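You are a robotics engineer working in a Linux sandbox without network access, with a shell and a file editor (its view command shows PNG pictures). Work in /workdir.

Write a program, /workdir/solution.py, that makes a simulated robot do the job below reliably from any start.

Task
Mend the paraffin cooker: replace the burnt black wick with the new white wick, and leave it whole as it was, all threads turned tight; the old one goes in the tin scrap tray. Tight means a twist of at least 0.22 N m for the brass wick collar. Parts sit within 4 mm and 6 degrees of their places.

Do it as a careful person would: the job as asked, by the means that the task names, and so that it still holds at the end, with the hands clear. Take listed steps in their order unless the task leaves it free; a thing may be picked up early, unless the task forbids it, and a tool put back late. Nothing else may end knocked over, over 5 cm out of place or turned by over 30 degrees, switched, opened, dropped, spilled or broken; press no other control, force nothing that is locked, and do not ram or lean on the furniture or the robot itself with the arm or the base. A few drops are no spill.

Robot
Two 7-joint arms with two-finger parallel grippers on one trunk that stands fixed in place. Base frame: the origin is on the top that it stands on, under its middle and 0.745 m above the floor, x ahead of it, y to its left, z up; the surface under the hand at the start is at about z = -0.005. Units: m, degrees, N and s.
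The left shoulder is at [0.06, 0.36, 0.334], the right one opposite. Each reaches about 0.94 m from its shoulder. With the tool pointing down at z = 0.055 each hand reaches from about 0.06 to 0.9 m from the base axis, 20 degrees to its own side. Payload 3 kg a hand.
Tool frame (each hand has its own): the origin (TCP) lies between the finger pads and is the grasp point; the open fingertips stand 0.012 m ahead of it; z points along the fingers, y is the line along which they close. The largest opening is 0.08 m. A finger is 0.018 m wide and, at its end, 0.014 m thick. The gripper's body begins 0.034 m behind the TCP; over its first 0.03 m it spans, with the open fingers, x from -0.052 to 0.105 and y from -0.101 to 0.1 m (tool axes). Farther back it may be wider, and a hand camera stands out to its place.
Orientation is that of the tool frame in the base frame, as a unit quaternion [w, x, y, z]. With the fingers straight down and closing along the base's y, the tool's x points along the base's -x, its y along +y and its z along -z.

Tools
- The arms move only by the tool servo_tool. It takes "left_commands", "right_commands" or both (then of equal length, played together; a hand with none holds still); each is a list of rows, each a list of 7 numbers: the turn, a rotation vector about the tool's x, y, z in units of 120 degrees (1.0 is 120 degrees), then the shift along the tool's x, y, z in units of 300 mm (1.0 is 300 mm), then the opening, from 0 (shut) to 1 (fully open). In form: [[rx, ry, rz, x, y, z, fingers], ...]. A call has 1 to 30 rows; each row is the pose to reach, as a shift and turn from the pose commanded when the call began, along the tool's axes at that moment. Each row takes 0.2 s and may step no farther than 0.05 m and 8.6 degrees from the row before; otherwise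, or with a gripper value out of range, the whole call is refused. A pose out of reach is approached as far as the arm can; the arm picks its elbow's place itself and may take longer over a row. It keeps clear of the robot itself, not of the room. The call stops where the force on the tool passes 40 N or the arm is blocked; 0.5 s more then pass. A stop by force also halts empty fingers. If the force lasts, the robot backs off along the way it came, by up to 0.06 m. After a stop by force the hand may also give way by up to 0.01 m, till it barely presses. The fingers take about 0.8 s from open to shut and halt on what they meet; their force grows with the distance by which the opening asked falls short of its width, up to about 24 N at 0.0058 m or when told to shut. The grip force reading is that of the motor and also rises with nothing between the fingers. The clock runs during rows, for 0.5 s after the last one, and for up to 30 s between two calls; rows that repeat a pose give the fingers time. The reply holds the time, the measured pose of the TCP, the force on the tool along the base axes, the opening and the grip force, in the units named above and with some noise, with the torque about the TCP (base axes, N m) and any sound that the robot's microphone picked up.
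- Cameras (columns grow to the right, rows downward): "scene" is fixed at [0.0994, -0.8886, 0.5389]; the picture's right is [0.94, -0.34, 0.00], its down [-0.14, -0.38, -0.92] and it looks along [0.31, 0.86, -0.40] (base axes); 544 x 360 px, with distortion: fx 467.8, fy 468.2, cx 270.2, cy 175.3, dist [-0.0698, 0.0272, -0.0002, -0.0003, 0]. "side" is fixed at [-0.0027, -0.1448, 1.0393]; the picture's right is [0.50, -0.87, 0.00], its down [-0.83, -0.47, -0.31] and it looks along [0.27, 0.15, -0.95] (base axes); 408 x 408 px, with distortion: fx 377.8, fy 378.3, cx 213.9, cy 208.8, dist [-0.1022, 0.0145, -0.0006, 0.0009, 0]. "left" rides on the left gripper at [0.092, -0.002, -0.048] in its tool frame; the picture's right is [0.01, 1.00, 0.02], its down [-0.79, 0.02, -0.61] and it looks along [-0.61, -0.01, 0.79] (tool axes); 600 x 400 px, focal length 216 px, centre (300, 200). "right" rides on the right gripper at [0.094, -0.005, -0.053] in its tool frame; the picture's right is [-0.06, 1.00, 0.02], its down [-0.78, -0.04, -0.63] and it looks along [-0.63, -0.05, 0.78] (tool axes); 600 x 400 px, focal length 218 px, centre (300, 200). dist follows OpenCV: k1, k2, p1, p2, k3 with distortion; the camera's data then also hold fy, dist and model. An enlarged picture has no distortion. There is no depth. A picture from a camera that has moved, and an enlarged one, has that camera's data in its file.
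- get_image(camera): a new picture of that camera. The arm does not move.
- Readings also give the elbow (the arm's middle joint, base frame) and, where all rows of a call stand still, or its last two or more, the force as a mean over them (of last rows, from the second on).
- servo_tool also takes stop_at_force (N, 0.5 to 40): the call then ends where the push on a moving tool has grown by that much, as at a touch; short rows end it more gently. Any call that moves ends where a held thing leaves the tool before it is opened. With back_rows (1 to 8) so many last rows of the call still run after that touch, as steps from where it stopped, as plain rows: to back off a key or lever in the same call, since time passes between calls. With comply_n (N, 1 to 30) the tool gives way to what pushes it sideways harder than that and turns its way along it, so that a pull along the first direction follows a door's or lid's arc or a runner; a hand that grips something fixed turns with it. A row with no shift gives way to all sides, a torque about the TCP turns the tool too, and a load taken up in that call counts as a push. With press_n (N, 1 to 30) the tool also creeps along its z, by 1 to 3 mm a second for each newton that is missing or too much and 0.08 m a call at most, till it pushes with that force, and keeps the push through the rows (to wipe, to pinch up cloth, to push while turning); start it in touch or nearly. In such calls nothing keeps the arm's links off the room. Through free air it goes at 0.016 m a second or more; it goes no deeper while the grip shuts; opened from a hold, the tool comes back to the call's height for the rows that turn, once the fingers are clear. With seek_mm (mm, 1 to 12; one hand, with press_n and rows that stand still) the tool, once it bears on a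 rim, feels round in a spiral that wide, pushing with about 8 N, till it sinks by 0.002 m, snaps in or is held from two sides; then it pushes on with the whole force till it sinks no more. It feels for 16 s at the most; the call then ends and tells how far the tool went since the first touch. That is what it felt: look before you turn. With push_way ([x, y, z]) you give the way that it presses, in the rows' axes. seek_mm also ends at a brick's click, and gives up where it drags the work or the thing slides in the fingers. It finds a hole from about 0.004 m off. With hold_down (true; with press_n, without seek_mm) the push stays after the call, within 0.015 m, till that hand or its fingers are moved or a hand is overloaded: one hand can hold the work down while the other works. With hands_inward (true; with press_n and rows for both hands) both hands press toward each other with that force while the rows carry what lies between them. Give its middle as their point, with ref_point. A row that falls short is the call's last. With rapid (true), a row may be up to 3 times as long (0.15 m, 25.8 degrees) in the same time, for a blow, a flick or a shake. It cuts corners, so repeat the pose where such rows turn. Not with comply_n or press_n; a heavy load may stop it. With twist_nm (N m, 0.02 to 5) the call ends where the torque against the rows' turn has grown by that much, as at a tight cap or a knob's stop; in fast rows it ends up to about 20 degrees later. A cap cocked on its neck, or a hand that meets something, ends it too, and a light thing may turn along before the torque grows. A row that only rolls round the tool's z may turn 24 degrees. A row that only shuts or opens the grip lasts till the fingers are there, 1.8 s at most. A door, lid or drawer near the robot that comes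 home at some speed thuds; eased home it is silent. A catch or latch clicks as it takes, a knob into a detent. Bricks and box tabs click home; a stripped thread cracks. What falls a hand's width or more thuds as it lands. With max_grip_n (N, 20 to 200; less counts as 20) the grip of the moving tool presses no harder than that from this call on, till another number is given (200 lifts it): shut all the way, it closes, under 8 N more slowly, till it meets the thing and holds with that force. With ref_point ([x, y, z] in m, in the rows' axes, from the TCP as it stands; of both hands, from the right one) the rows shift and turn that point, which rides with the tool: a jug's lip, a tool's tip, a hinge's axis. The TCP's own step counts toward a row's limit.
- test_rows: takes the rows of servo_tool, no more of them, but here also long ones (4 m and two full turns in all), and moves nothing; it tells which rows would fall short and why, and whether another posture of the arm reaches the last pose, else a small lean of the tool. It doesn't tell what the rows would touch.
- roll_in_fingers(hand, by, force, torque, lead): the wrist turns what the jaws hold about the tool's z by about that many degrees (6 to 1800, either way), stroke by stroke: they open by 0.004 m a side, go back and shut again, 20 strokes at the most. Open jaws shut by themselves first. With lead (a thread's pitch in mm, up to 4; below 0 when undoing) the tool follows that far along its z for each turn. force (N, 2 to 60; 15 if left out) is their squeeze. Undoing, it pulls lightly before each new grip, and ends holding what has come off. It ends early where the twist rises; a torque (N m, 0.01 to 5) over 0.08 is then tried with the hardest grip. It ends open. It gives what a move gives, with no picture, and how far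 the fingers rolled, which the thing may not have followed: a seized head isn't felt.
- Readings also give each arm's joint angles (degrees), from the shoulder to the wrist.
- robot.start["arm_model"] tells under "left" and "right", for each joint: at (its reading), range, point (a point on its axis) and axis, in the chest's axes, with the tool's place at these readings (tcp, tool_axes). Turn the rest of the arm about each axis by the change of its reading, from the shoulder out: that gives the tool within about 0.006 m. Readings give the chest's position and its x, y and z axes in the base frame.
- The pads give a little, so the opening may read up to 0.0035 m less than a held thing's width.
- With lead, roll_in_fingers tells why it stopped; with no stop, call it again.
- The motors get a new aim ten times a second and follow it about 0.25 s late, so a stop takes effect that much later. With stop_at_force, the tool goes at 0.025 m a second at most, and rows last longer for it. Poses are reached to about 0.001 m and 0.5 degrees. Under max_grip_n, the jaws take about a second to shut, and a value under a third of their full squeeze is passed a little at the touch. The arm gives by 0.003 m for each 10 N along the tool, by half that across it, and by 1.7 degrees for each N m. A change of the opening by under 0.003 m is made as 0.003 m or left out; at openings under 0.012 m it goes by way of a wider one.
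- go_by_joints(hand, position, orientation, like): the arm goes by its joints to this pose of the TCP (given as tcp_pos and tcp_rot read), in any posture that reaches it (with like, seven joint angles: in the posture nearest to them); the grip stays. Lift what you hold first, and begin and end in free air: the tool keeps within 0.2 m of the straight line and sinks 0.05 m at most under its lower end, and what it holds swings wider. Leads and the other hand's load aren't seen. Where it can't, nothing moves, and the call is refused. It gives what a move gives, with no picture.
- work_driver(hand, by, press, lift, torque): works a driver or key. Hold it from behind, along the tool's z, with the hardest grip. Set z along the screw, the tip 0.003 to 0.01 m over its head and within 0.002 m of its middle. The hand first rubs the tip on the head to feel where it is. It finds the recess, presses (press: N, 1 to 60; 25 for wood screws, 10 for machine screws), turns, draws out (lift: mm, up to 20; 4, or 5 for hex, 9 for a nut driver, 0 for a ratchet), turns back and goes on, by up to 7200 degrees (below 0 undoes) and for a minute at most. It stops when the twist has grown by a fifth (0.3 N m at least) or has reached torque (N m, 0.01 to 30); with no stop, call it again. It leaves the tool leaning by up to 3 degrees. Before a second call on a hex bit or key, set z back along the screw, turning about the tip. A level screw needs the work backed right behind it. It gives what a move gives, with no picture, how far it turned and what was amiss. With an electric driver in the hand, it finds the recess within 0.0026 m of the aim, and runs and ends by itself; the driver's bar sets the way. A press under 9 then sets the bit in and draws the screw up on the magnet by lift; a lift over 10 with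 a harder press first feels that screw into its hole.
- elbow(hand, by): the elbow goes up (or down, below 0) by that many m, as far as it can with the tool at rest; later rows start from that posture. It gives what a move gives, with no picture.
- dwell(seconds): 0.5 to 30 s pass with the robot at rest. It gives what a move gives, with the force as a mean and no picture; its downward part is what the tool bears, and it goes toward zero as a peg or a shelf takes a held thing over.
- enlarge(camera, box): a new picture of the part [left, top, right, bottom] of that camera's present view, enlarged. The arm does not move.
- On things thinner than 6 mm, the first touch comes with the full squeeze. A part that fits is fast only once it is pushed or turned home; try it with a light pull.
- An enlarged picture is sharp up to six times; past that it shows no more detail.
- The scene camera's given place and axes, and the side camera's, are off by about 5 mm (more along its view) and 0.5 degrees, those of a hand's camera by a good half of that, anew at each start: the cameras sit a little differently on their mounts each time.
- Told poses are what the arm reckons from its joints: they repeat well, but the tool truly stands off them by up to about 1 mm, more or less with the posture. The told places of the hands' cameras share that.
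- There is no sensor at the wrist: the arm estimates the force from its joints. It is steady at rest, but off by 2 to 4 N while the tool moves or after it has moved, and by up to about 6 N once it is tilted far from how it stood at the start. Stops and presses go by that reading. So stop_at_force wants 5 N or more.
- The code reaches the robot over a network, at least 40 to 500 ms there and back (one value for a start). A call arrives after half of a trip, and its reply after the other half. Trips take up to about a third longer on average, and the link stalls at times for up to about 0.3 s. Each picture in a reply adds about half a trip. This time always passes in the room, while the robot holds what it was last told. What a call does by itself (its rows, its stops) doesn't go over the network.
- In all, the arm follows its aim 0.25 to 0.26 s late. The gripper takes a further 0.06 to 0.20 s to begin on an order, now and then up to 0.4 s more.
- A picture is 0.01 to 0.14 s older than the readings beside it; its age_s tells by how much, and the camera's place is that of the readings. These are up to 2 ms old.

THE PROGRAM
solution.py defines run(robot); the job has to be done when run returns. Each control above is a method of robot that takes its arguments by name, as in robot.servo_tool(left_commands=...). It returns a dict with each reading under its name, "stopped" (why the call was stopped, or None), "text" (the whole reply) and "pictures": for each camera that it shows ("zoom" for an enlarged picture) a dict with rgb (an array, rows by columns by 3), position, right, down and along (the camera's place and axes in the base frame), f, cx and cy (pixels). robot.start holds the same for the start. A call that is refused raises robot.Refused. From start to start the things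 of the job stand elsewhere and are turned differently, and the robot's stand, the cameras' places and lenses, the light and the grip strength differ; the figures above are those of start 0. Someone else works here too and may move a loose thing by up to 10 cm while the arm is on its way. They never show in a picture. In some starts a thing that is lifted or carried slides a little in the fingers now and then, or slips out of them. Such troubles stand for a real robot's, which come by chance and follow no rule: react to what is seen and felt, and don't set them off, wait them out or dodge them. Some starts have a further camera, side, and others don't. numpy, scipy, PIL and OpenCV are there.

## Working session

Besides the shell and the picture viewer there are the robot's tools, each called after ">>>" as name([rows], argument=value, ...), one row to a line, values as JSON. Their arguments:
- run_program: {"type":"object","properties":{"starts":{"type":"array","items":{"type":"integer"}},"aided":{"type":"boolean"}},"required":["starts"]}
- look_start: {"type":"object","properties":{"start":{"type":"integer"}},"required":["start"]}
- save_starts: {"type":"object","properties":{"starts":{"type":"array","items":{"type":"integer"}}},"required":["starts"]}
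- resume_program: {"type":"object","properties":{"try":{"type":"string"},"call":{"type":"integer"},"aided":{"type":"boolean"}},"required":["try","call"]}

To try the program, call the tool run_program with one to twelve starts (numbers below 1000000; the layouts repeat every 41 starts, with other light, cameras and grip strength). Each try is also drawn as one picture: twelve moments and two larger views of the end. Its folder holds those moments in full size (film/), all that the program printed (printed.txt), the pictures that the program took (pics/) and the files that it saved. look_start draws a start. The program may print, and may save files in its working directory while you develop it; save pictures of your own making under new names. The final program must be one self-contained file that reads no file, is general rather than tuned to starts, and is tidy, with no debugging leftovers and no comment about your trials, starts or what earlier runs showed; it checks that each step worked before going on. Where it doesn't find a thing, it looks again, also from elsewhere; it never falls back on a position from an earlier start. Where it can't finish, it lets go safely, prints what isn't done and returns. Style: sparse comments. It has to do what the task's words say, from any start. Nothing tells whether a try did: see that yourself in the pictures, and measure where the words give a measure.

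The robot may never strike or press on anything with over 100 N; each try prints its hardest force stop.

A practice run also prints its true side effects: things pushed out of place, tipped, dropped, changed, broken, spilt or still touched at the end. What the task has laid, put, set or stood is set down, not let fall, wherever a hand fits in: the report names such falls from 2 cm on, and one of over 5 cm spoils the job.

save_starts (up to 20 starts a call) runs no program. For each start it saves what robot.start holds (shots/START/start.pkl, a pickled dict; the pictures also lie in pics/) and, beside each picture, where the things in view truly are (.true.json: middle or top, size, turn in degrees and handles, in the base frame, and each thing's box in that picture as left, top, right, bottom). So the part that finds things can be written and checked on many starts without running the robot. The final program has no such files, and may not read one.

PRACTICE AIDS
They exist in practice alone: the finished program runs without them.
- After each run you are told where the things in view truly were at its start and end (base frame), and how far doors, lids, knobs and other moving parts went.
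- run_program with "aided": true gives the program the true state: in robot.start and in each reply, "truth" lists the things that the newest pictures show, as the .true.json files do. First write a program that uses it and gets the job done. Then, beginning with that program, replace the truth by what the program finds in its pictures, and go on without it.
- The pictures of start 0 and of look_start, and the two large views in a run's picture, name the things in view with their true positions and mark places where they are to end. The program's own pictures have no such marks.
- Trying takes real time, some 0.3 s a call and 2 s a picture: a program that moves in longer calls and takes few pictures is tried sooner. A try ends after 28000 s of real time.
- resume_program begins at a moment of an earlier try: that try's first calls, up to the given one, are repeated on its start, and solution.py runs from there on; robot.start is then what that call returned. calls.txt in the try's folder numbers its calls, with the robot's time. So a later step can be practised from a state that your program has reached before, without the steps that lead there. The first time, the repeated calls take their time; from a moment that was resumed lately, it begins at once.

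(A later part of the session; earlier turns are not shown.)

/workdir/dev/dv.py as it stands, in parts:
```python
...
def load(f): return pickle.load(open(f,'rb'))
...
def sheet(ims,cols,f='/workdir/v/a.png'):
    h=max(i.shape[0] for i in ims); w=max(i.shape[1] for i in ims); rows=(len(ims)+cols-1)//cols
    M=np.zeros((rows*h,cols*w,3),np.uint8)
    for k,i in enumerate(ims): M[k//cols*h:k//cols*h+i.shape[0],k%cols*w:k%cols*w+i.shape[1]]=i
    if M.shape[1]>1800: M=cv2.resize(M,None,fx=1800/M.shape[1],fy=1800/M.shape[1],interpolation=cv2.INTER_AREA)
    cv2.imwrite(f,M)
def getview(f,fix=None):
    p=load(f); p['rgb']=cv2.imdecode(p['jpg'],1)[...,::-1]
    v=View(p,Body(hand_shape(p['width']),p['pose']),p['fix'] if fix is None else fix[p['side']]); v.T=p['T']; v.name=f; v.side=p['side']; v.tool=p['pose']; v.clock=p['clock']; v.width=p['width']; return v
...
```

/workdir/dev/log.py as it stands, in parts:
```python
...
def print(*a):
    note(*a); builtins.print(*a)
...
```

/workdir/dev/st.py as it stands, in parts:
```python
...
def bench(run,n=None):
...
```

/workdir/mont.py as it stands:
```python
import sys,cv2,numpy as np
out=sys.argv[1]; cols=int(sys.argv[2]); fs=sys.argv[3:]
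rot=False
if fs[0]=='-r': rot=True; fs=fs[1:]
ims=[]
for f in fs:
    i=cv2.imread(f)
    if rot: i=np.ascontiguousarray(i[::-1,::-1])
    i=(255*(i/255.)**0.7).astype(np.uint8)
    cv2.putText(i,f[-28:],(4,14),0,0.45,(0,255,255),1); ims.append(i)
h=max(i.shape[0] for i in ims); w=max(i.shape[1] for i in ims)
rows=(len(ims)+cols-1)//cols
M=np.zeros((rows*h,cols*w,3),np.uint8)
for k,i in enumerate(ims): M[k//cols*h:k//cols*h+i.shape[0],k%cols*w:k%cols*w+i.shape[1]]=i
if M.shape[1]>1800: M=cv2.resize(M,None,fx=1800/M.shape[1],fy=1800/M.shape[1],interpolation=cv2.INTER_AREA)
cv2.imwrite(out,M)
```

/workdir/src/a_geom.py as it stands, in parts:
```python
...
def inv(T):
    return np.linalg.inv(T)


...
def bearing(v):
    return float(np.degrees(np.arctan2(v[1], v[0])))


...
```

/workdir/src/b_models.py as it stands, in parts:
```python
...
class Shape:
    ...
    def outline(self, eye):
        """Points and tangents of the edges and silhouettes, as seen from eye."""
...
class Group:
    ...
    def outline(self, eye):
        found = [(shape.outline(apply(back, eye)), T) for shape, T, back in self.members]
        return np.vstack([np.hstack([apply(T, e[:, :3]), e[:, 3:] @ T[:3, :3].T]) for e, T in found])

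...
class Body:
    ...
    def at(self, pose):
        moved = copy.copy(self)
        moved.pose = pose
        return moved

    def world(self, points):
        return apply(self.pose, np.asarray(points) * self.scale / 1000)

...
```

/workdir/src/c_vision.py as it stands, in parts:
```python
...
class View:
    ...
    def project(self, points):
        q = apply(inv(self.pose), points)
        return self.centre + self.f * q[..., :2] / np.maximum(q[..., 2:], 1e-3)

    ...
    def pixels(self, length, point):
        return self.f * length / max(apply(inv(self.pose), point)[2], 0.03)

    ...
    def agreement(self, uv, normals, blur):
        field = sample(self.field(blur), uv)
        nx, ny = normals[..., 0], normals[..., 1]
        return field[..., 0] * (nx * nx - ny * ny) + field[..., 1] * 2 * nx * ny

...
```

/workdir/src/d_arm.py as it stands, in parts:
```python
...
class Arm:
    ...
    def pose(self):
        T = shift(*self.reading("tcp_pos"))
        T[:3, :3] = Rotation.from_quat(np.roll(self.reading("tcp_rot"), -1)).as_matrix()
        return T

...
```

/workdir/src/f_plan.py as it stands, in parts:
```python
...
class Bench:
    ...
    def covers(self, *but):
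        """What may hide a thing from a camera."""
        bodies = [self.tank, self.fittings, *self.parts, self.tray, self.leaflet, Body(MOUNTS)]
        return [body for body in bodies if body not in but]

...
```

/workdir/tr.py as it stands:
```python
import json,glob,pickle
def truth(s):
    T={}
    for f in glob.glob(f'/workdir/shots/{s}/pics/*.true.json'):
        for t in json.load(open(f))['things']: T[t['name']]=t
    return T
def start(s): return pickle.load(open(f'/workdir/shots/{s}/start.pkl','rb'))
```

```bash
cd /workdir && for s in 6 7 10; do echo == $s; grep -n "" runs/021_start$s/log.txt | cut -c1-150 | tail -12; ls runs/021_start$s; done
```

```text
== 6
1:       3.4 l n 5 [621.9 130.8 399.9] yaw 0.0 lean 0.1 -0.1 F [-1.2  0.5 -1.6] tz -0.04 w 80.0 0 el 0.00 sl 0.08 
2:       6.6 l n12 [330.1 130.9 449.7] yaw -0.1 lean -0.3 28.1 F [ 0.4 -1.  -1.2] tz 0.08 w 80.0 0 el 0.02 sl 0.08 
3:       8.2 r n 4 [ 459.6 -254.   399.7] yaw -0.0 lean 0.0 0.0 F [-0.6 -1.7 -0.2] tz 0.10 w 80.0 0 el 0.02 sl 0.09 
4:      10.4 r n 7 [ 329.8 -254.1  450.5] yaw 0.1 lean -0.0 28.0 F [ 2.8 -2.2  0.3] tz -0.07 w 80.0 0 el 0.02 sl 0.09 
5:overview 0.64 0.8
6:      22.9 r n14 [ 252.8 -590.   594. ] yaw -50.2 lean 0.1 0.2 F [ 0.5 -2.1  1.8] tz 0.19 w 80.0 0 el 0.10 sl 0.11 
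7:      ! right hand out of reach, approached as far as the arm can: row 1
8:      27.6 l n12 [160.  -38.2 259.3] yaw -44.8 lean -0.3 -0.1 F [ 0.5  0.8 -1. ] tz 0.13 w 80.0 0 el 0.07 sl 0.08 
9:      28.6 l n 1 [160.2 -38.  258.6] yaw -45.0 lean -0.0 0.3 F [ 0.4  0.4 -0.9] tz 0.06 w 80.0 0 el 0.07 sl 0.08 
10:      32.7 l n14 [250.5 -71.  269.9] yaw 29.7 lean 0.3 36.2 F [-2.1  0.3 -2.3] tz -0.03 w 80.0 0 el 0.01 sl 0.05 
11:Not done: the arm has no clear way.
calls.txt
film
film.png
log.txt
pics
printed.txt
solution.py
v001.pkl
v002.pkl
v003.pkl
v004.pkl
v005.pkl
v006.pkl
v007.pkl
v008.pkl
== 7
1:       2.9 l n 5 [566.5  -6.9 400.5] yaw -0.1 lean 0.0 0.1 F [ 0.6 -1.3 -0.5] tz -0.08 w 79.9 0 el 0.00 sl 0.07 
2:       5.6 l n10 [329.9  -6.3 450.1] yaw 0.1 lean 0.1 27.8 F [ 2.1 -0.3  0.8] tz -0.22 w 79.9 0 el 0.01 sl 0.06 
3:       7.1 r n 4 [ 343.4 -507.6  400.3] yaw -0.1 lean -0.0 0.0 F [-1.1  1.5 -0.4] tz 0.02 w 79.9 0 el 0.01 sl 0.13 
4:       9.0 r n 6 [ 330.1 -507.5  449.9] yaw 0.0 lean -0.2 28.1 F [0.2 2.9 0.7] tz 0.16 w 79.9 0 el 0.01 sl 0.11 
5:overview 0.63 0.7
6:      20.1 r n10 [ 253.  -589.8  594.4] yaw -49.7 lean -0.0 -0.1 F [0.1 0.9 0.4] tz 0.03 w 79.9 0 el 0.02 sl 0.11 
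7:      22.9 l n10 [ 286.9 -160.2  263. ] yaw 0.0 lean 0.1 36.0 F [ 2.6 -0.7  2. ] tz -0.20 w 79.9 0 el 0.02 sl 0.06 
8:      26.8 l n14 [ 220.7 -135.4  274.3] yaw -75.0 lean -0.2 0.1 F [0.2 2.2 1.7] tz -0.05 w 79.9 0 el 0.00 sl 0.11 
9:      32.9 l n25 [ 168.7 -120.3  263.9] yaw 120.0 lean -0.3 36.1 F [0.2 0.8 0.6] tz 0.02 w 79.9 0 el 0.06 sl 0.00 
10:Not done: the arm has no clear way.
calls.txt
film
film.png
log.txt
pics
printed.txt
solution.py
v001.pkl
v002.pkl
v003.pkl
v004.pkl
v005.pkl
v006.pkl
v007.pkl
v008.pkl
v009.pkl
== 10
1:       4.0 l n 6 [573.9  -4.6 400. ] yaw 0.0 lean 0.0 0.0 F [-2.6  1.2 -0.1] tz -0.13 w 80.0 0 el 0.00 sl 0.07 
2:       6.8 l n10 [329.9  -4.9 449.9] yaw 0.1 lean 0.1 27.9 F [ 0.   0.9 -0.6] tz -0.07 w 80.0 0 el 0.01 sl 0.06 
3:       8.8 r n 5 [ 380.1 -406.6  400. ] yaw -0.1 lean -0.0 -0.1 F [-1.7 -0.1  0.3] tz -0.09 w 80.0 0 el 0.02 sl 0.12 
4:      11.0 r n 7 [ 329.8 -406.9  450.1] yaw 0.0 lean -0.1 28.1 F [-0.9  1.7 -0.5] tz 0.11 w 80.0 0 el 0.02 sl 0.10 
5:overview 0.63 0.71
6:      22.3 r n10 [ 252.9 -589.6  593.8] yaw -50.1 lean 0.1 0.2 F [-0.4  0.6 -1.2] tz 0.02 w 80.0 0 el 0.06 sl 0.11 
7:      25.1 l n 9 [ 322.1 -154.8  272.7] yaw 0.1 lean -0.4 36.1 F [-1.8  1.   0.1] tz -0.20 w 80.0 0 el 0.02 sl 0.06 
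8:Not done: the arm has no clear way.
calls.txt
film
film.png
log.txt
pics
printed.txt
solution.py
v001.pkl
v002.pkl
v003.pkl
v004.pkl
v005.pkl
v006.pkl
v007.pkl
```

View /workdir/runs/021_start0/film.png

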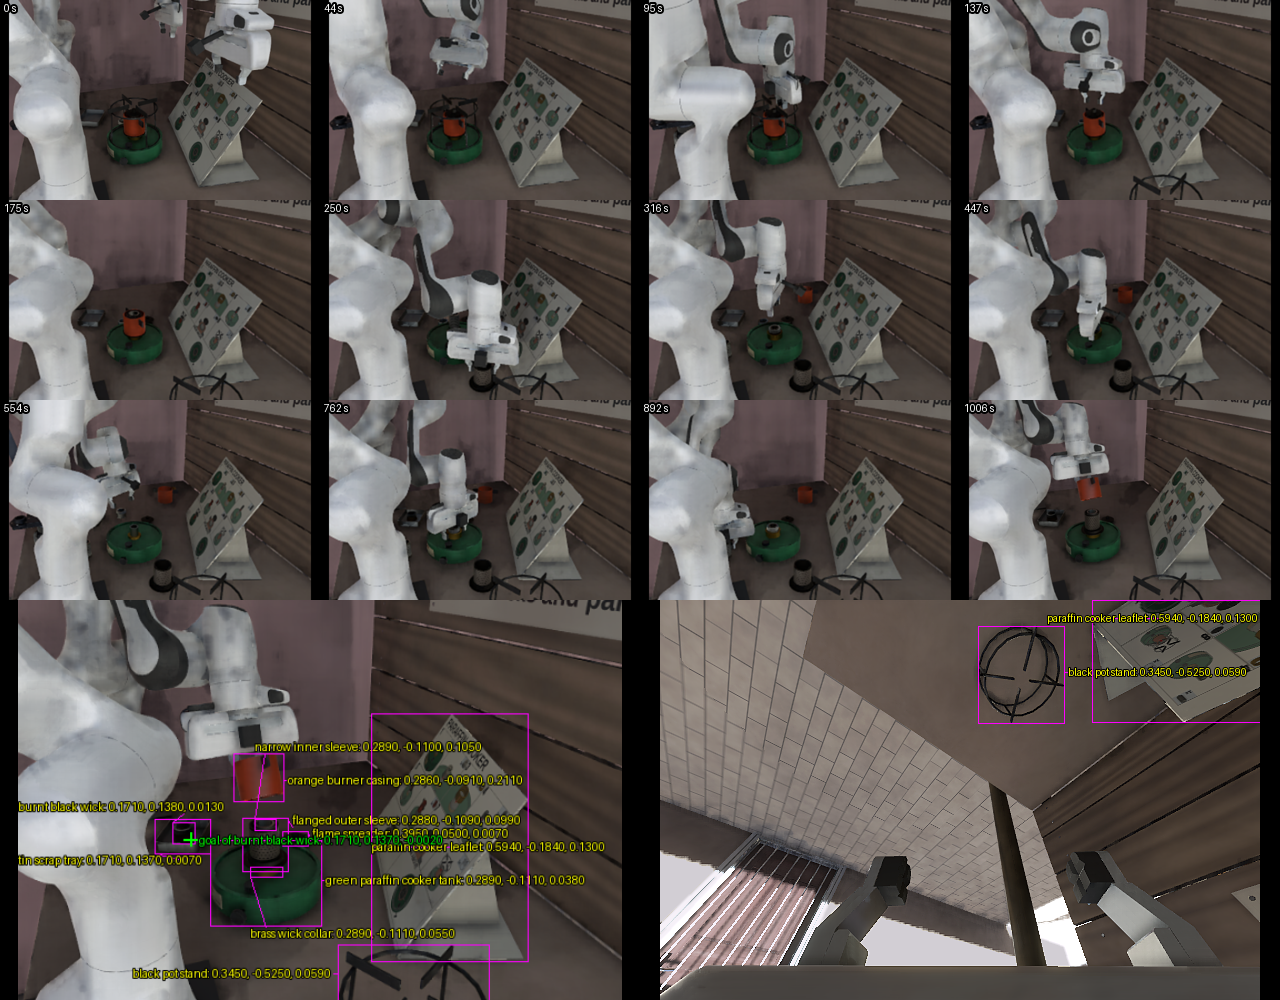

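```bash
cd /workdir && n=$(grep -n '^Again' runs/021_start0/log.txt | head -1 | cut -d: -f1); sed -n "$((n-14)),$((n+10))p" runs/021_start0/log.txt | cut -c1-190; grep -n '^==' runs/021_start0/log.txt; tail -42 runs/021_start0/log.txt | cut -c1-170
```

```text
  cap 0.65 -77.85
  cap z 5.32 0.78
     461.6 l n 1 [ 291.5 -120.9  163.9] yaw -209.2 lean -0.1 -0.1 F [-0.5 -0.9  0. ] tz 0.09 w 64.5 0 el 0.05 sl 0.05 stop_at_force=15
     466.9 l n23 [ 291.5 -121.4   65.2] yaw -209.2 lean -0.1 -0.1 F [ 0.  -1.7  0.1] tz 0.10 w 64.5 0 el 0.08 sl 0.05 stop_at_force=10
      ! left hand out of reach, approached as far as the arm can: row 1
     469.6 l n 1 [ 291.5 -121.2   65. ] yaw -209.2 lean 0.1 -0.1 F [ 0.6 -1.8  0.6] tz 0.07 w 54.0 24 el 0.06 sl 0.05 
     471.5 l n 6 [ 291.6 -120.9   71.5] yaw -209.2 lean 0.1 -0.1 F [ 0.1 -1.5 -1.9] tz 0.00 w 54.0 24 el 0.06 sl 0.05 stop_at_force=8
  see v42 tank m 0.57 moved [-0.   0.1] 0.11 err [ 0.6 -0.1] z -0.6 yaw 0.3 tilt 0 tankyaw -78 rel -180 cz [0.056, 0.076]
  cap z 11.25 0.67
     475.9 l n15 [ 291.9 -120.9  130.7] yaw -209.2 lean 0.1 -0.1 F [-0.9  0.1 -2.3] tz -0.10 w 54.0 24 el 0.04 sl 0.05 stop_at_force=25
     477.7 l n 3 [ 291.7 -121.7  149.1] yaw -209.2 lean 0.1 -0.1 F [-0.3 -2.4 -0.7] tz -0.05 w 54.0 25 el 0.04 sl 0.05 
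     482.8 l n22 [619.8 100.9 149.7] yaw -236.2 lean 0.5 0.2 F [-1.4 -1.3 -1.1] tz 0.02 w 54.0 24 el 0.01 sl -0.01 
      ! stopped in row 5 (left hand): the force on the tool passed its limit at 40 N (the readings are from after the stop)
     484.5 l n 7 [620.7 100.1 113.1] yaw -236.5 lean 1.4 3.5 F [-2.  -0.1 -0.7] tz -0.02 w 54.0 24 el 0.03 sl -0.02 
Again collar Again [] ['lower', 'go'] 484
== collar None left 0 [0.62  0.325]
     488.3 l n14 [619.6 325.3  48.1] yaw -146.6 lean 0.3 -0.3 F [ 0.  -1.2 -1.1] tz 0.03 w 54.0 24 el 0.01 sl 0.05 
  held v43 m 0.81 slip [-0.1 -0.2  0. ] [-0.  -0.2 -0. ] err [0.6 0.3] z -0.4 tilt 0
     490.4 l n 4 [619.7 325.8  43.9] yaw -146.2 lean 0.2 -0.2 F [-1.1  0.6 -0.1] tz 0.10 w 54.0 24 el 0.01 sl 0.05 stop_at_force=8
     495.1 l n20 [619.9 324.6   9.7] yaw -146.2 lean -0.1 -0.0 F [-0.5 -2.   1.2] tz 0.07 w 54.0 24 el 0.01 sl 0.05 stop_at_force=7
  held v44 m 0.8 slip [-0.  -0.1 -0. ] [-0.   0.1 -0. ] err [0.9 0.7] z -0.6 tilt 0
down collar [-0.132 -0.33   0.103] 0.2 
     496.8 l n 1 [619.8 324.6   9.7] yaw -146.2 lean -0.1 -0.0 F [-0.5 -1.7  1.4] tz 0.08 w 65.1 0 el 0.01 sl 0.05 
     498.7 l n 6 [619.7 324.5  58.5] yaw -146.2 lean -0.0 0.1 F [-0.6 -1.1 -0.7] tz -0.08 w 65.1 0 el 0.01 sl 0.05 
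     500.0 l n 1 [619.8 324.5  58.4] yaw -146.2 lean -0.1 -0.0 F [-0.5 -1.  -0.7] tz -0.07 w 80.0 0 el 0.01 sl 0.05 
21:== pot stand None right 0 [ 0.345 -0.525]
44:== flame spreader None right 7 [0.395 0.05 ]
67:== casing None left 0 [0.545 0.225]
89:== outer sleeve None left 0 [ 0.32  -0.325]
110:== inner sleeve None left 0 [ 0.12  -0.125]
130:== collar None left 0 [0.62 0.1 ]
247:== collar None left 0 [0.62  0.325]
259:== burnt wick tray right 7 [0.172 0.133]
285:== new wick tank right 14 [ 0.291 -0.121]
300:== new wick tank right 7 [ 0.291 -0.121]
326:== collar tank left 0 [ 0.291 -0.121]
526:== inner sleeve tank left 0 [ 0.288 -0.111]
553:== outer sleeve tank left 7 [ 0.289 -0.111]
580:== casing tank left 0 [ 0.289 -0.11 ]
600:== casing tank left 13 [ 0.289 -0.11 ]
  held v85 m 0.57 slip [-0.1  0.5 -0.1] [-0.  -0.1 -0. ] err [-0.5  0.3] z 0.1 tilt 0
  see v85 tank m 0.76 moved [0.9 0.5] 0.15 err [0.1 0.7] z -1.2 yaw 0.6 tilt 0 tankyaw -83 rel 67 cz [0.045, 0.065]
     947.5 l n 4 [ 288.9 -110.7  138.5] yaw -82.6 lean -0.3 7.3 F [-0.3 -0.8 -0.9] tz 0.08 w 51.2 24 el 0.03 sl 0.10 stop_at_force=8
     950.6 l n12 [ 289.4 -110.5  121.2] yaw -82.2 lean 0.1 7.5 F [ 0.2 -0.9  2.7] tz 0.15 w 51.2 24 el 0.04 sl 0.09 stop_at_force=7
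  held v86 m 0.59 slip [ 0.  -0.3 -0.1] [0.  0.1 0. ] err [-0.   0.7] z -0.2 tilt 0
down outer sleeve [-0.317  0.083  0.878] 0.32 
     952.4 l n 1 [ 289.2 -110.3  120.1] yaw -82.2 lean 0.1 7.5 F [ 0.7 -1.2  0.5] tz 0.16 w 67.2 0 el 0.04 sl 0.09 
     954.5 l n 7 [ 289.2 -110.5  178.4] yaw -82.2 lean 0.1 7.4 F [ 0.3 -1.7 -1. ] tz -0.09 w 67.2 0 el 0.03 sl 0.11 
     955.6 l n 1 [ 289.3 -110.5  178.3] yaw -82.2 lean 0.1 7.5 F [ 0.1 -1.5 -1. ] tz -0.10 w 80.0 0 el 0.03 sl 0.11 
  see v87 tank m 0.75 moved [-0.2 -0.1] 0.1 err [-0.1  0.6] z -0.9 yaw 0.7 tilt 0 tankyaw -83 rel 67 cz [0.045, 0.065]
  placed outer sleeve 0.65 0.65 459 [-0.   0.1  0.3] 0.14 err [-0.1  0.6] z -0.6 tilt 0
== casing tank left 0 [ 0.289 -0.11 ]
     960.9 l n16 [500.3 251.4  92.4] yaw -29.9 lean 0.1 -0.3 F [-0.1 -1.4  0.3] tz 0.09 w 80.0 0 el 0.00 sl 0.04 
     961.8 l n 1 [500.2 251.2  93.7] yaw -30.0 lean 0.0 -0.4 F [ 0.2 -1.9  0.3] tz 0.05 w 80.0 0 el 0.00 sl 0.04 
  see v88 casing m 0.84 moved [ 0.5 -0. ] -0.08 err [0.2 0.8] z -0.7 yaw 0.2 tilt 0
     963.8 l n 1 [499.5 251.3  93.4] yaw -29.9 lean 0.1 0.1 F [ 0.8 -1.9 -0.7] tz 0.05 w 22.3 0 el 0.00 sl 0.04 
     965.5 l n 5 [500.2 252.3  83.5] yaw -29.9 lean 0.1 0.1 F [ 0.1 -2.5  0.4] tz 0.17 w 22.3 0 el 0.00 sl 0.04 stop_at_force=9
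     968.2 l n10 [500.4 251.5  47.8] yaw -29.9 lean 0.1 0.1 F [-0.4 -1.9 -0.1] tz 0.14 w 22.3 0 el 0.00 sl 0.03 stop_at_force=9
     969.5 l n 1 [500.5 251.5  47.9] yaw -29.5 lean 0.1 0.1 F [-0.1 -2.1  0.3] tz 0.13 w 5.7 24 el 0.00 sl 0.03 
     972.7 l n12 [500.6 251.8  93.7] yaw -29.4 lean 0.1 0.2 F [-0.2 -2.3 -0.8] tz -0.02 w 5.7 24 el 0.00 sl 0.05 stop_at_force=25
     975.0 l n 6 [499.9 251.8 168.6] yaw -29.4 lean 0.1 0.2 F [-0.6 -1.9 -1.3] tz -0.04 w 5.7 24 el 0.00 sl 0.07 
     979.7 l n20 [282.3 -59.5 210.1] yaw -83.0 lean -0.1 -0.1 F [ 0.3 -0.7 -1.5] tz 0.04 w 5.7 24 el 0.01 sl 0.09 
     980.6 l n 1 [282.6 -59.2 211.1] yaw -82.9 lean -0.2 -0.1 F [-0.6 -1.1 -0.8] tz -0.01 w 5.7 24 el 0.01 sl 0.09 
  held v89 m 0.74 SLIP [-1.4 -0.1  0.6] [0.  0.6 0. ] err [ 0.2 -2.1] z -1.4 yaw 0.1 tilt 0
  see v89 tank m 0.6 moved [0. 0.] 0.05 err [-0.   0.7] z -0.5 yaw 0.8 tilt 0 tankyaw -83 rel 67 cz [0.045, 0.065]
     983.0 l n 4 [282.9 -57.4 206.3] yaw -83.3 lean 0.1 -0.2 F [ 0.4 -1.5  0.3] tz 0.17 w 5.7 24 el 0.00 sl 0.09 stop_at_force=8
     987.1 l n17 [282.9 -57.2 135.5] yaw -83.4 lean 0.1 -0.4 F [-0.4 -1.9  0.1] tz 0.14 w 5.7 24 el 0.02 sl 0.06 stop_at_force=8
  held v90 m 0.78 SLIP [-3.2  0.1 12.7] [-0.  12.2 -0. ] err [  1.1 -12.4] z -21.0 yaw -0.4 tilt 0
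  see v90 tank m 0.64 moved [-0.1  0.5] 0.02 err [-0.2  1.1] z -0.4 yaw 0.8 tilt 0 tankyaw -83 rel 67 cz [0.045, 0.065]
Again casing Again [] ['lower'] 987
     992.2 l n18 [282.6 -56.7 210.2] yaw -83.4 lean -0.1 -0.4 F [ 0.6 -1.6 -1.7] tz -0.05 w 5.7 24 el 0.01 sl 0.09 
== casing tank left 13 [ 0.289 -0.11 ]
     993.9 l n 4 [281.  -40.6 211.1] yaw -82.9 lean 0.1 -12.9 F [-0.4 -3.5 -0.5] tz 0.01 w 5.7 24 el 0.02 sl 0.05 
  held v91 m 0.78 SLIP [-2.9  0.   3.5] [-0.   2.8 -0. ] err [  3.2 -19.9] z -2.0 yaw 0.1 tilt 13
  see v91 tank m 0.63 moved [0.3 0. ] 0.09 err [0.2 1.2] z -0.3 yaw 0.9 tilt 0 tankyaw -83 rel 67 cz [0.045, 0.065]
     996.4 l n 5 [280.2 -34.4 205.2] yaw -83.0 lean -0.0 -15.8 F [-0.2 -3.1 -0.9] tz 0.09 w 5.7 24 el 0.02 sl 0.04 stop_at_force=8
    1000.5 l n17 [279.7 -36.2 135.4] yaw -83.0 lean -0.1 -16.3 F [-0.7 -4.1  2.7] tz 0.18 w 5.7 24 el 0.00 sl 0.00 stop_at_force=8
  held v92 m 0.41 SLIP [-11.6   0.2   0.6] [-0.   1.2 -0. ] err [  4.6 -32.6] z 2.8 yaw -0.0 tilt 29
  see v92 tank m 0.65 moved [-0.5  0.4] 0.17 err [-0.3  1.5] z -0.6 yaw 1.1 tilt 0 tankyaw -83 rel 67 cz [0.045, 0.065]
Again casing Again [] ['lower'] 1000
    1005.5 l n17 [280.  -36.2 204.6] yaw -83.0 lean -0.0 -15.8 F [-1.5 -1.4  0.1] tz 0.04 w 5.7 24 el 0.02 sl 0.04 
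Not done: no hand can move the casing.
```

```bash
cd /workdir && python3 mont.py v/a.png 2 runs/021_start0/o08{8,9}.jpg runs/021_start0/o09{0,1}.jpg; cd dev; export OMP_NUM_THREADS=1; cat > q1.py <<'E'
from st import *
sys.path.insert(0,'/workdir'); import tr
for s in (0,1,2,4,5,8,9):
    b=bench('021_start%d'%s); t=tr.truth(s)['paraffin cooker leaflet']
    print(s,b.leaflet.pose[:3,3],round(bearing(b.leaflet.pose[:,0]),1),round(b.leaflet.scale,3),'mid',b.leaflet.world([0,97,0])[:2],t.get('centre'),t.get('yaw'),t.get('size'))
E
python3 q1.py
```

```text
0 [ 0.4518 -0.1665 -0.0073] -100.2 1.023 mid [ 0.5495 -0.1841] [0.546, -0.186, 0.13] -100.0 [0.429, 0.197, 0.271]
1 [ 0.5041 -0.0127  0.0005] -92.4 0.947 mid [ 0.5959 -0.0166] [0.595, -0.017, 0.125] -92.0 [0.397, 0.182, 0.251]
2 [ 0.4889 -0.1515  0.0007] -92.4 0.949 mid [ 0.5809 -0.1553] [0.583, -0.155, 0.122] -93.0 [0.403, 0.185, 0.254]
4 [ 0.5103 -0.1351 -0.0011] -70.4 1.078 mid [ 0.6088 -0.1001] [0.609, -0.1, 0.14] -70.0 [0.454, 0.208, 0.287]
5 [ 0.5027 -0.1193  0.0026] -97.1 1.015 mid [ 0.6004 -0.1315] [0.6, -0.13, 0.134] -98.0 [0.429, 0.197, 0.271]
8 [ 0.4968 -0.1668 -0.0036] -83.9 1.068 mid [ 0.5999 -0.1558] [0.6, -0.157, 0.137] -85.0 [0.452, 0.207, 0.285]
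9 [ 0.4983 -0.0298 -0.0045] -89.3 0.981 mid [ 0.5935 -0.0285] [0.592, -0.028, 0.12] -89.0 [0.41, 0.188, 0.259]
```

View /workdir/v/a.png

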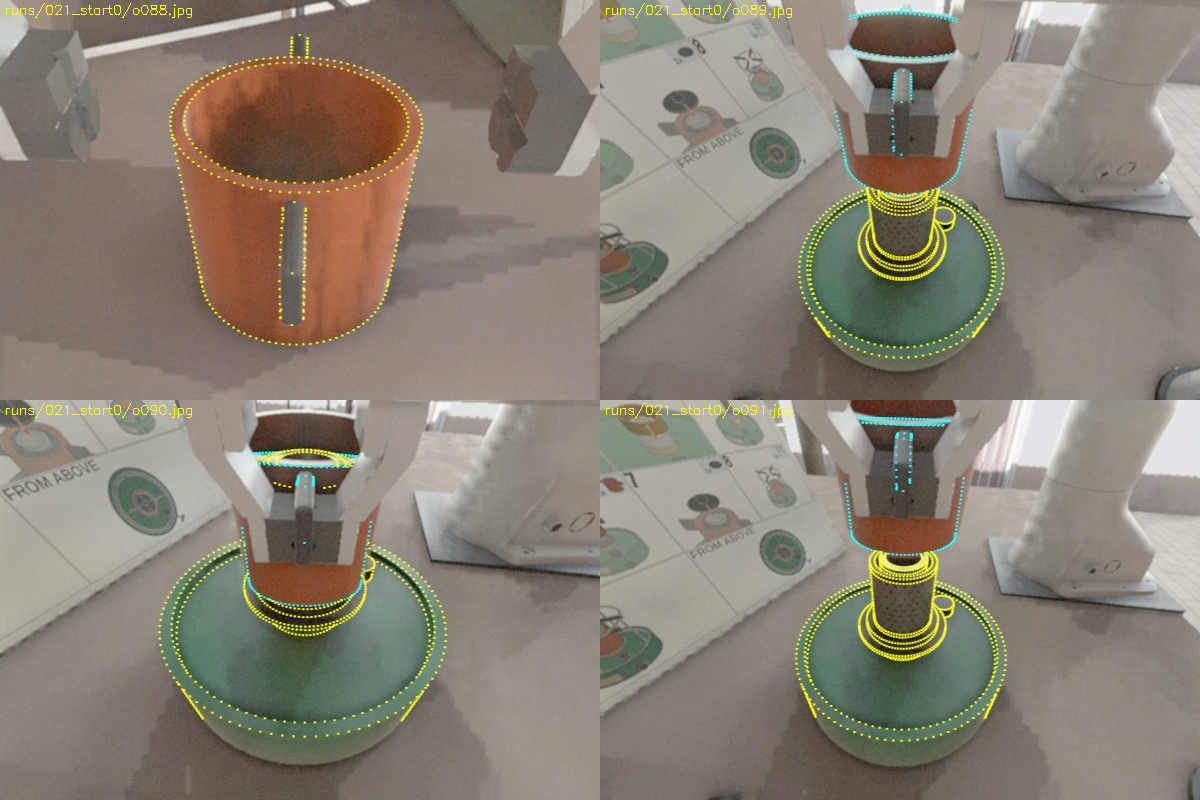

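```bash
cd /workdir && for s in 0 1 2 4 5 8 9; do echo "## $s"; awk '/^==/{p=$2" "$3} /SLIP/{print p, $0} /^Again/{print}' runs/021_start$s/log.txt | cut -c1-150; done
```

```text
## 0
casing None   held v22 m 0.74 SLIP [-0.5 -0.3  0.9] [ 0.  -0.1  0. ] err [-0.3  0.3] z -0.5 yaw -0.2 tilt 0
Again collar Again [] ['lower', 'go'] 484
Again new wick Again ['new wick'] ['take', 'approach', 'see'] 550
casing tank   held v89 m 0.74 SLIP [-1.4 -0.1  0.6] [0.  0.6 0. ] err [ 0.2 -2.1] z -1.4 yaw 0.1 tilt 0
casing tank   held v90 m 0.78 SLIP [-3.2  0.1 12.7] [-0.  12.2 -0. ] err [  1.1 -12.4] z -21.0 yaw -0.4 tilt 0
Again casing Again [] ['lower'] 987
casing tank   held v91 m 0.78 SLIP [-2.9  0.   3.5] [-0.   2.8 -0. ] err [  3.2 -19.9] z -2.0 yaw 0.1 tilt 13
casing tank   held v92 m 0.41 SLIP [-11.6   0.2   0.6] [-0.   1.2 -0. ] err [  4.6 -32.6] z 2.8 yaw -0.0 tilt 29
Again casing Again [] ['lower'] 1000
## 1
## 2
flame spreader   held v18 m 0.82 SLIP [-1.6  0.1  1.1] [-0.  -0.3 -0. ] err [0.3 0. ] z -0.3 tilt 0
Again new wick Again ['new wick'] ['take', 'approach', 'see'] 585
collar tank   held v60 m 0.74 SLIP [-0.6  0.2  2. ] [-0.  -0.2 -0. ] err [-0.4 -0.3] z 0.2 tilt 0
pot stand   held v105 m 0.8 SLIP [-1.5 -0.1  1.5] [-0.  -0.3  0. ] err [-0.6  0.5] z 1.5 yaw -0.4 tilt 0
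## 4
casing None   held v22 m 0.87 SLIP [-1.3 -0.1  2.6] [-0.   1.1  0. ] err [ 1.1 -0.7] z -1.6 yaw 0.1 tilt 0
## 5
Again collar Again [] ['lower'] 588
flame spreader   held v92 m 0.56 SLIP [-2.1  0.1  1.9] [-0.  -2.3 -0. ] err [-1.7 -0.4] z -0.8 tilt 0
Again pot stand Lost [] ['lower', 'go', 'move', 'play', 'send'] 1300
## 8
inner sleeve   held v78 m 0.73 SLIP [-0.2  0.1 -1.2] [ 0.   0.3 -0. ] err [-0.3 -0.4] z -0.4 tilt 0
casing tank   held v88 m 0.81 SLIP [-1.  -0.1 -0.7] [ 0. -0.  0.] err [-0.4 -1. ] z -1.2 yaw 0.1 tilt 1
Again flame spreader Again ['flame spreader'] ['take', 'approach', 'see'] 1051
## 9
Again inner sleeve Again ['inner sleeve'] ['take', 'approach', 'see'] 999
```

```bash
cd /workdir && grep -n '^==' runs/021_start9/log.txt; cd dev; cat > q2.py <<'E'
from dv import *
run,name=sys.argv[1:3]
last=None
for f in sorted(glob.glob('/workdir/runs/%s/v*.pkl'%run)):
    p=load(f); t=[v for k,v in p['T'].items() if name in k]
    if not t: continue
    t=t[0]; c=(tuple(np.round(t.get('centre') or t['top'],3).tolist()),t.get('tilt'))
    if last is None or np.abs(np.subtract(c[0],last[0])).max()>0.004: print(f[-8:],p['clock'],c,'last seen before',seenat if last else None)
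    if t['n']==int(f[-7:-4]): seenat=p['clock']
    last=c
E
python3 q2.py 021_start9 inner; python3 q2.py 021_start2 'new white'; python3 q2.py 021_start8 spreader
```

```text
25:== pot stand None left 0 [ 0.37 -0.35]
52:== flame spreader None left 7 [0.395 0.025]
74:== casing None left 0 [0.545 0.3  ]
95:== outer sleeve None left 14 [0.17 0.1 ]
116:== inner sleeve None left 0 [ 0.42  -0.175]
137:== collar None left 0 [0.595 0.425]
266:== burnt wick tray right 21 [0.27  0.311]
292:== new wick tank right 7 [ 0.244 -0.106]
318:== collar tank left 0 [ 0.244 -0.106]
625:== inner sleeve tank left 0 [ 0.239 -0.104]
v021.pkl 191.2 ((0.244, -0.105, 0.115), 0) last seen before None
v030.pkl 289.9 ((0.42, -0.174, 0.08), 1) last seen before 273.5
v031.pkl 298.0 ((0.419, -0.174, 0.027), 0) last seen before 289.9
v083.pkl 998.8 ((0.416, -0.189, 0.011), 90) last seen before 989.4
v001.pkl 0.0 ((0.137, 0.073, 0.01), 0) last seen before None
v050.pkl 585.4 ((0.08, 0.118, 0.01), 0) last seen before 580.3
v055.pkl 644.3 ((0.306, -0.185, 0.126), 0) last seen before 626.0
v056.pkl 648.6 ((0.306, -0.185, 0.111), 0) last seen before 644.3
v057.pkl 656.2 ((0.306, -0.185, 0.069), 0) last seen before 648.6
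v001.pkl 0.0 ((0.229, -0.183, 0.141), 0) last seen before None
v018.pkl 167.0 ((0.37, -0.05, 0.039), 0) last seen before 147.8
v019.pkl 173.9 ((0.37, -0.05, 0.006), 0) last seen before 167.0
v046.pkl 522.4 ((0.405, -0.093, 0.006), 0) last seen before 514.7
v097.pkl 1097.7 ((0.23, -0.177, 0.175), 0) last seen before 1077.6
v098.pkl 1102.4 ((0.23, -0.176, 0.158), 0) last seen before 1097.7
v099.pkl 1107.6 ((0.23, -0.177, 0.142), 0) last seen before 1102.4
```

```bash
cd /workdir && sed -n 618,632p runs/021_start9/log.txt | cut -c1-170; n=$(grep -n 'v46 ' runs/021_start8/log.txt | head -1 | cut -d: -f1); sed -n "$((n-10)),$((n+3))p" runs/021_start8/log.txt | cut -c1-170; n=$(grep -n '^Again' runs/021_start5/log.txt | head -1 | cut -d: -f1); sed -n "$((n-8)),$((n+4))p" runs/021_start5/log.txt | cut -c1-190; python3 mont.py v/a.png 2 runs/021_start9/o08{2,3}.jpg
```

```text
  cap 0.7 -114.37
  cap z 0.19 0.77
     986.4 l n 1 [ 239.5 -104.3   67.6] yaw -14.1 lean 0.0 0.3 F [ 0.2  0.5 -1.1] tz -0.20 w 71.8 0 el 0.04 sl 0.05 
     988.3 l n 6 [ 239.4 -104.4  118.5] yaw -14.1 lean 0.0 0.3 F [ 1.9  1.2 -0.3] tz 0.01 w 71.8 0 el 0.03 sl 0.05 
     989.4 l n 1 [ 239.4 -104.5  118.4] yaw -14.1 lean 0.0 0.3 F [ 1.9  1.3 -0.4] tz 0.02 w 79.8 0 el 0.03 sl 0.05 
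  see v82 tank m 0.79 moved [-0.  -0.3] 0.47 err [-0.6 -0.3] z 1.0 yaw -0.9 tilt 0 tankyaw -113 rel -13 cz [0.048, 0.07]
  placed collar 0.81 0.82 119 [0.1 0.1 0.1] 0.24 err [-0.6 -0.3] z 0.9 tilt 0
== inner sleeve tank left 0 [ 0.239 -0.104]
     991.6 l n 1 [ 239.3 -104.7  121.5] yaw -14.1 lean 0.0 0.3 F [ 0.3  0.6 -0.5] tz -0.34 w 79.8 0 el 0.03 sl 0.05 
     995.9 l n18 [ 419.2 -175.3  122.7] yaw -135.1 lean -0.0 0.4 F [ 0.8  1.6 -0.3] tz -0.10 w 79.8 0 el 0.09 sl 0.10 
      ! left hand out of reach, approached as far as the arm can: row 1
     998.8 l n 3 [ 419.5 -175.5   96.2] yaw -135.0 lean -0.0 0.4 F [1.  1.1 0.7] tz 0.11 w 79.8 0 el 0.03 sl 0.09 
  see v83 inner sleeve m 0.18 moved [12.3  1.7] 0.0 err [15.8 15.5] z 9.1 tilt 90
Again inner sleeve Again ['inner sleeve'] ['take', 'approach', 'see'] 999
    1000.2 l n 1 [ 419.5 -175.6   96.4] yaw -135.0 lean -0.0 0.4 F [1.  1.1 0.8] tz 0.10 w 79.8 0 el 0.03 sl 0.09 
  held v44 m 0.86 slip [ 0.1  0.  -0. ] [-0.  -0.2 -0. ] err [0.2 1. ] z -0.6 tilt 0
down collar [ 0.194 -0.032  1.033] 0.2 
     511.2 l n 1 [419.8  24.8   8. ] yaw -114.7 lean -0.4 0.3 F [ 1.6  0.6 -0.6] tz 0.17 w 66.1 0 el 0.07 sl 0.02 
     513.3 l n 6 [419.9  24.8  55.7] yaw -114.7 lean -0.4 0.3 F [-1.4  0.3  0. ] tz 0.12 w 66.1 0 el 0.06 sl 0.04 
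     514.7 l n 1 [420.1  24.6  56. ] yaw -114.7 lean -0.4 0.3 F [-0.8  0.3 -0.1] tz 0.10 w 80.0 0 el 0.06 sl 0.04 
  see v45 collar m 0.81 moved [ 0.2 -0.8] -0.0 err [0.2 0.2] z -1.5 tilt 0
  placed collar 0.81 0.82 222 [0.  0.2 0.4] 0.56 err [0.2 0.2] z -1.5 tilt 0
== burnt wick tray left 14 [0.293 0.097]
     521.0 l n18 [ 228.7 -182.1  115.1] yaw 2.2 lean -0.0 14.4 F [0.7 1.3 1.9] tz 0.16 w 80.0 0 el 0.08 sl 0.05 
      ! left hand out of reach, approached as far as the arm can: row 1
  see v46 tank m 0.81 moved [0.2 0.1] -0.43 err [0.3 1.1] z -1.2 yaw -0.3 tilt 0 tankyaw -118 rel -77 cz [-0.006, 0.014]
     524.4 l n 1 [ 229.  -181.9  115.1] yaw 2.1 lean 0.1 14.3 F [-0.3  1.6 -0.5] tz 0.00 w 52.0 0 el 0.06 sl 0.05 
     526.2 l n 5 [ 229.6 -181.9  105.5] yaw 1.8 lean 0.0 14.0 F [0.  0.4 1.9] tz 0.20 w 52.0 0 el 0.06 sl 0.05 stop_at_force=9
     528.8 l n 9 [ 229.8 -182.    74.8] yaw 1.8 lean 0.0 14.0 F [-1.2  1.3  0.8] tz 0.14 w 52.0 0 el 0.06 sl 0.05 stop_at_force=9
     579.0 l n15 [ 120.  -125.    78.5] yaw -120.5 lean -0.2 0.1 F [ 1.7  0.9 -0.5] tz 0.22 w 54.9 39 el 0.01 sl 0.05 
     580.8 l n 4 [ 119.9 -124.8   53.3] yaw -120.1 lean -0.2 0.0 F [ 0.1 -0.6  0.3] tz 0.25 w 54.9 39 el 0.01 sl 0.04 
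  held v43 m 0.8 slip [-0.1 -0.2 -0.3] [-0.  -0.4  0. ] err [0.9 0. ] z 1.0 tilt 0
     583.6 l n 4 [ 120.1 -124.7   48. ] yaw -120.1 lean 0.3 0.3 F [0.7 0.7 0.6] tz 0.34 w 54.9 39 el 0.02 sl 0.04 stop_at_force=8
      ! stopped in row 18 (left hand): the force on the tool changed by as much as was asked
     588.2 l n20 [ 120.1 -125.3   21.1] yaw -119.7 lean -0.3 -0.0 F [-0.7 -0.6 -0.5] tz 0.20 w 54.9 39 el 0.02 sl 0.03 stop_at_force=7
  held v44 m 0.72 slip [0.  0.1 0.2] [-0.  -0.2 -0. ] err [0.3 0.5] z 0.4 tilt 0
down collar [ 0.28  -0.591  7.513] 0.67 
Again collar Again [] ['lower'] 588
     592.8 l n13 [ 120.  -125.3   73.8] yaw -120.3 lean 0.1 0.5 F [ 1.5 -1.7  0.6] tz 0.02 w 54.9 39 el 0.01 sl 0.05 
== collar None left 1 [ 0.12  -0.125]
     595.9 l n 9 [ 120.  -125.1   52.6] yaw -75.3 lean 0.0 1.0 F [ 0.7 -1.5  1.5] tz 0.17 w 54.9 39 el 0.00 sl 0.04 
  held v45 m 0.79 slip [ 0.1 -0.2 -0. ] [ 0.  0. -0.] err [-0.   0.1] z 1.0 tilt 1
```

View /workdir/v/a.png

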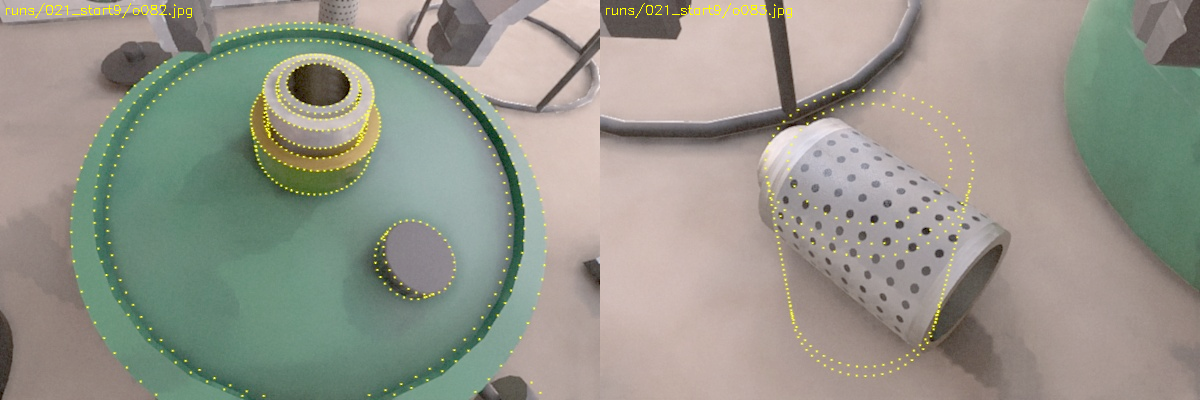

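```bash
cd /workdir/dev; export OMP_NUM_THREADS=1; cat > q3.py <<'E'
from st import *
ims=[]
b=bench('021_start0',89); g=b.grip
for run,n in (('021_start0',89),('021_start0',90),('021_start4',22),('021_start8',88)):
    b=bench(run,n); v=getview('/workdir/runs/%s/v%03d.pkl'%(run,n))
    load_=b.load.at(v.tool@inv(g if run=='021_start0' else b.grip)); o=b.covers(b.load)
    e,nn=v.outline(load_,o); P=load_.world(e[:,:3]); a=v.agreement(v.project(P),nn,v.pixels(0.0004,P.mean(0)))
    print(n,len(e),a.mean(),v.f,v.grain)
    k=2; im=cv2.resize((255*(v.rgb[...,::-1]/255.)**0.65).astype('u1'),None,fx=k,fy=k,interpolation=cv2.INTER_CUBIC)
    for u,x in zip(v.project(P)*k,a): cv2.circle(im,(int(u[0]),int(u[1])),1,(0,255,0) if x>0.5 else (0,0,255),-1)
    c=v.project(P).mean(0)*k; x0=int(max(c[0]-220,0)); y0=int(np.clip(c[1]-240,0,800-480))
    ims.append(im[y0:y0+480,x0:x0+440][::-1,::-1])
sheet(ims,4)
E
python3 q3.py
```

```text
89 196 0.7559264827196652 255.7 0.012160338297486306
90 196 0.7193932138074057 268.4 0.011509726591408254
22 130 0.6817968208564369 505.5 0.012129025369882585
88 142 0.841832240409311 251.4 0.010592648595571519
```

View /workdir/v/a.png

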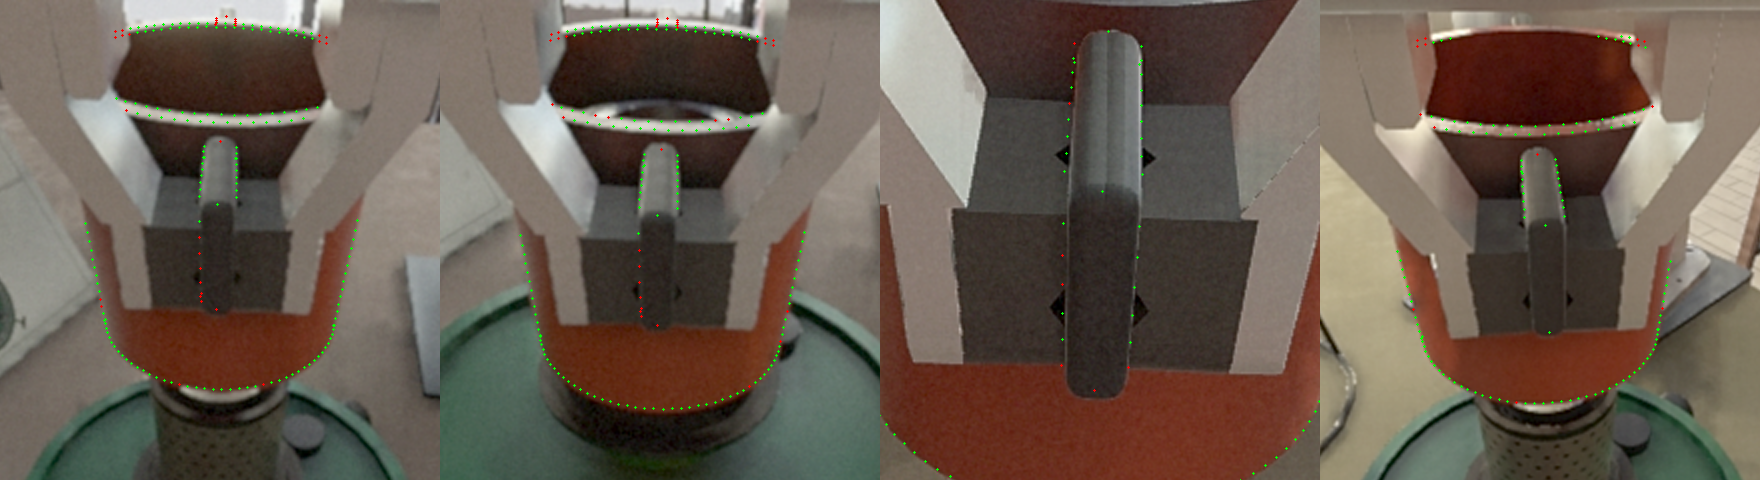

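```bash
cd /workdir; python3 - <<'E'
import tr,numpy as np
r=[]
for s in range(40):
    T=tr.truth(s); w=T.get('new white wick'); t=T.get('tin scrap tray'); k=T.get('green paraffin cooker tank')
    r.append((w and w.get('tilt'), t and t['size'][0], k and k['size'][2]))
print([x[0] for x in r]); print(sorted(x[1] for x in r if x[1])[::5]); print(set(k for s in range(40) for k in tr.truth(s)))
E
cat dev/tl.sh; bash dev/tl.sh 021_start1 tank | tail -22 | cut -c1-150; cp -r src dev/src_021
```

```text
[0, 0, 0, 0, 0, 0, 0, 0, 0, 0, 0, 0, 0, 0, 0, 0, 0, 0, 0, 0, 0, 0, 0, 0, 0, 0, 0, 0, 0, 0, 0, 0, 0, 0, 0, 0, 0, 0, 0, 0]
[0.102, 0.104, 0.105, 0.107, 0.109, 0.11, 0.116, 0.12]
{'orange burner casing', 'black pot stand', 'flame spreader', 'brass wick collar', 'flanged outer sleeve', 'paraffin cooker leaflet', 'new white wick', 'green paraffin cooker tank', 'tin scrap tray'}
#!/bin/bash
# collar log, condensed
sed -n "/== collar ${2:-tank}/,/placed collar/p" /workdir/runs/$1/log.txt | grep -E "^stroke|see v|  cap|^down|!|lifted" | sed 's/  see v\([0-9]*\) tank m \([0-9.]*\) moved.*err \(\[[^]]*\]\).*tankyaw \(-*[0-9]*\) rel \(-*[0-9]*\) cz \[0.0\([0-9]*\).*/v\1 m\2 yaw\4 rel\5 z\6/; s/^stroke \([-0-9]*\)[.0-9]* \([0-9.]*\) None/\nS \1 p\2/' | tr '\n' '~' | sed 's/~~/\n/g; s/~/ /g' | cut -c1-200; echo
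      ! left hand out of reach, approached as far as the arm can: row 1       ! left hand out of reach, approached as far as the arm can: row 1   see 
S 190 p5.29 v59 m0.88 yaw-108 rel-14 z58   cap 0.79 -107.81   cap z 4.02 0.87
S 190 p5.26 v60 m0.86 yaw-108 rel156 z57   cap 0.7 -107.74   cap z 3.61 0.86
S 190 p5.21 v61 m0.87 yaw-108 rel-34 z56   cap 0.78 -107.84   cap z 2.41 0.87       ! left hand out of reach, approached as far as the arm can: row 1
S 190 p5.25 v62 m0.87 yaw-108 rel136 z55   cap 0.78 -107.84   cap z 1.8 0.87       ! left hand out of reach, approached as far as the arm can: row 1
S 90 p5.23 v63 m0.72 yaw-108 rel46 z55   cap 0.71 -107.95   cap z 1.25 0.83
S 56 p5.29 v64 m0.72 yaw-108 rel-10 z55   cap 0.72 -108.66   cap z 0.96 0.82
S 56 p5.23 v65 m0.72 yaw-108 rel-66 z55   cap 0.73 -107.93   cap z 0.82 0.83
S 56 p5.29 v66 m0.72 yaw-109 rel-114 z54   cap 0.76 -108.93   cap z 0.54 0.81
S 56 p5.25 v67 m0.68 yaw-142 rel-115 z54   cap 0.76 -141.53   cap z 0.45 0.83       ! left hand out of reach, approached as far as the arm can: row 1 
S 12 p12.32 v72 m0.73 yaw-113 rel-88 z54   cap 0.74 -112.79   cap z 0.27 0.83
S 12 p12.21 v73 m0.74 yaw-113 rel-100 z54   cap 0.72 -112.86   cap z 0.24 0.84
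S 12 p12.25 v74 m0.73 yaw-113 rel-112 z54   cap 0.73 -112.85   cap z 0.23 0.83
S 12 p12.29 v75 m0.73 yaw-113 rel-114 z54   cap 0.74 -114.1   cap z 0.21 0.82
S 12 p12.21 v76 m0.72 yaw-115 rel-115 z54   cap 0.69 -114.36   cap z 0.01 0.81
S 12 p12.14 v77 m0.7 yaw-116 rel-115 z54   cap 0.67 -116.27   cap z -0.08 0.79
S 12 p12.25 v78 m0.73 yaw-116 rel-116 z54   cap 0.68 -116.04   cap z -0.04 0.81
S 12 p12.35 v79 m0.73 yaw-118 rel-116 z54   cap 0.74 -117.49   cap z 0.04 0.83
S 12 p12.11 v80 m0.69 yaw-121 rel-122 z54   cap 0.62 -120.87   cap z -0.06 0.83
S 12 p12.18 v81 m0.72 yaw-127 rel-123 z54   cap 0.72 -126.15   cap z -0.07 0.81 v82 m0.84 yaw-127 rel-123 z54 
```

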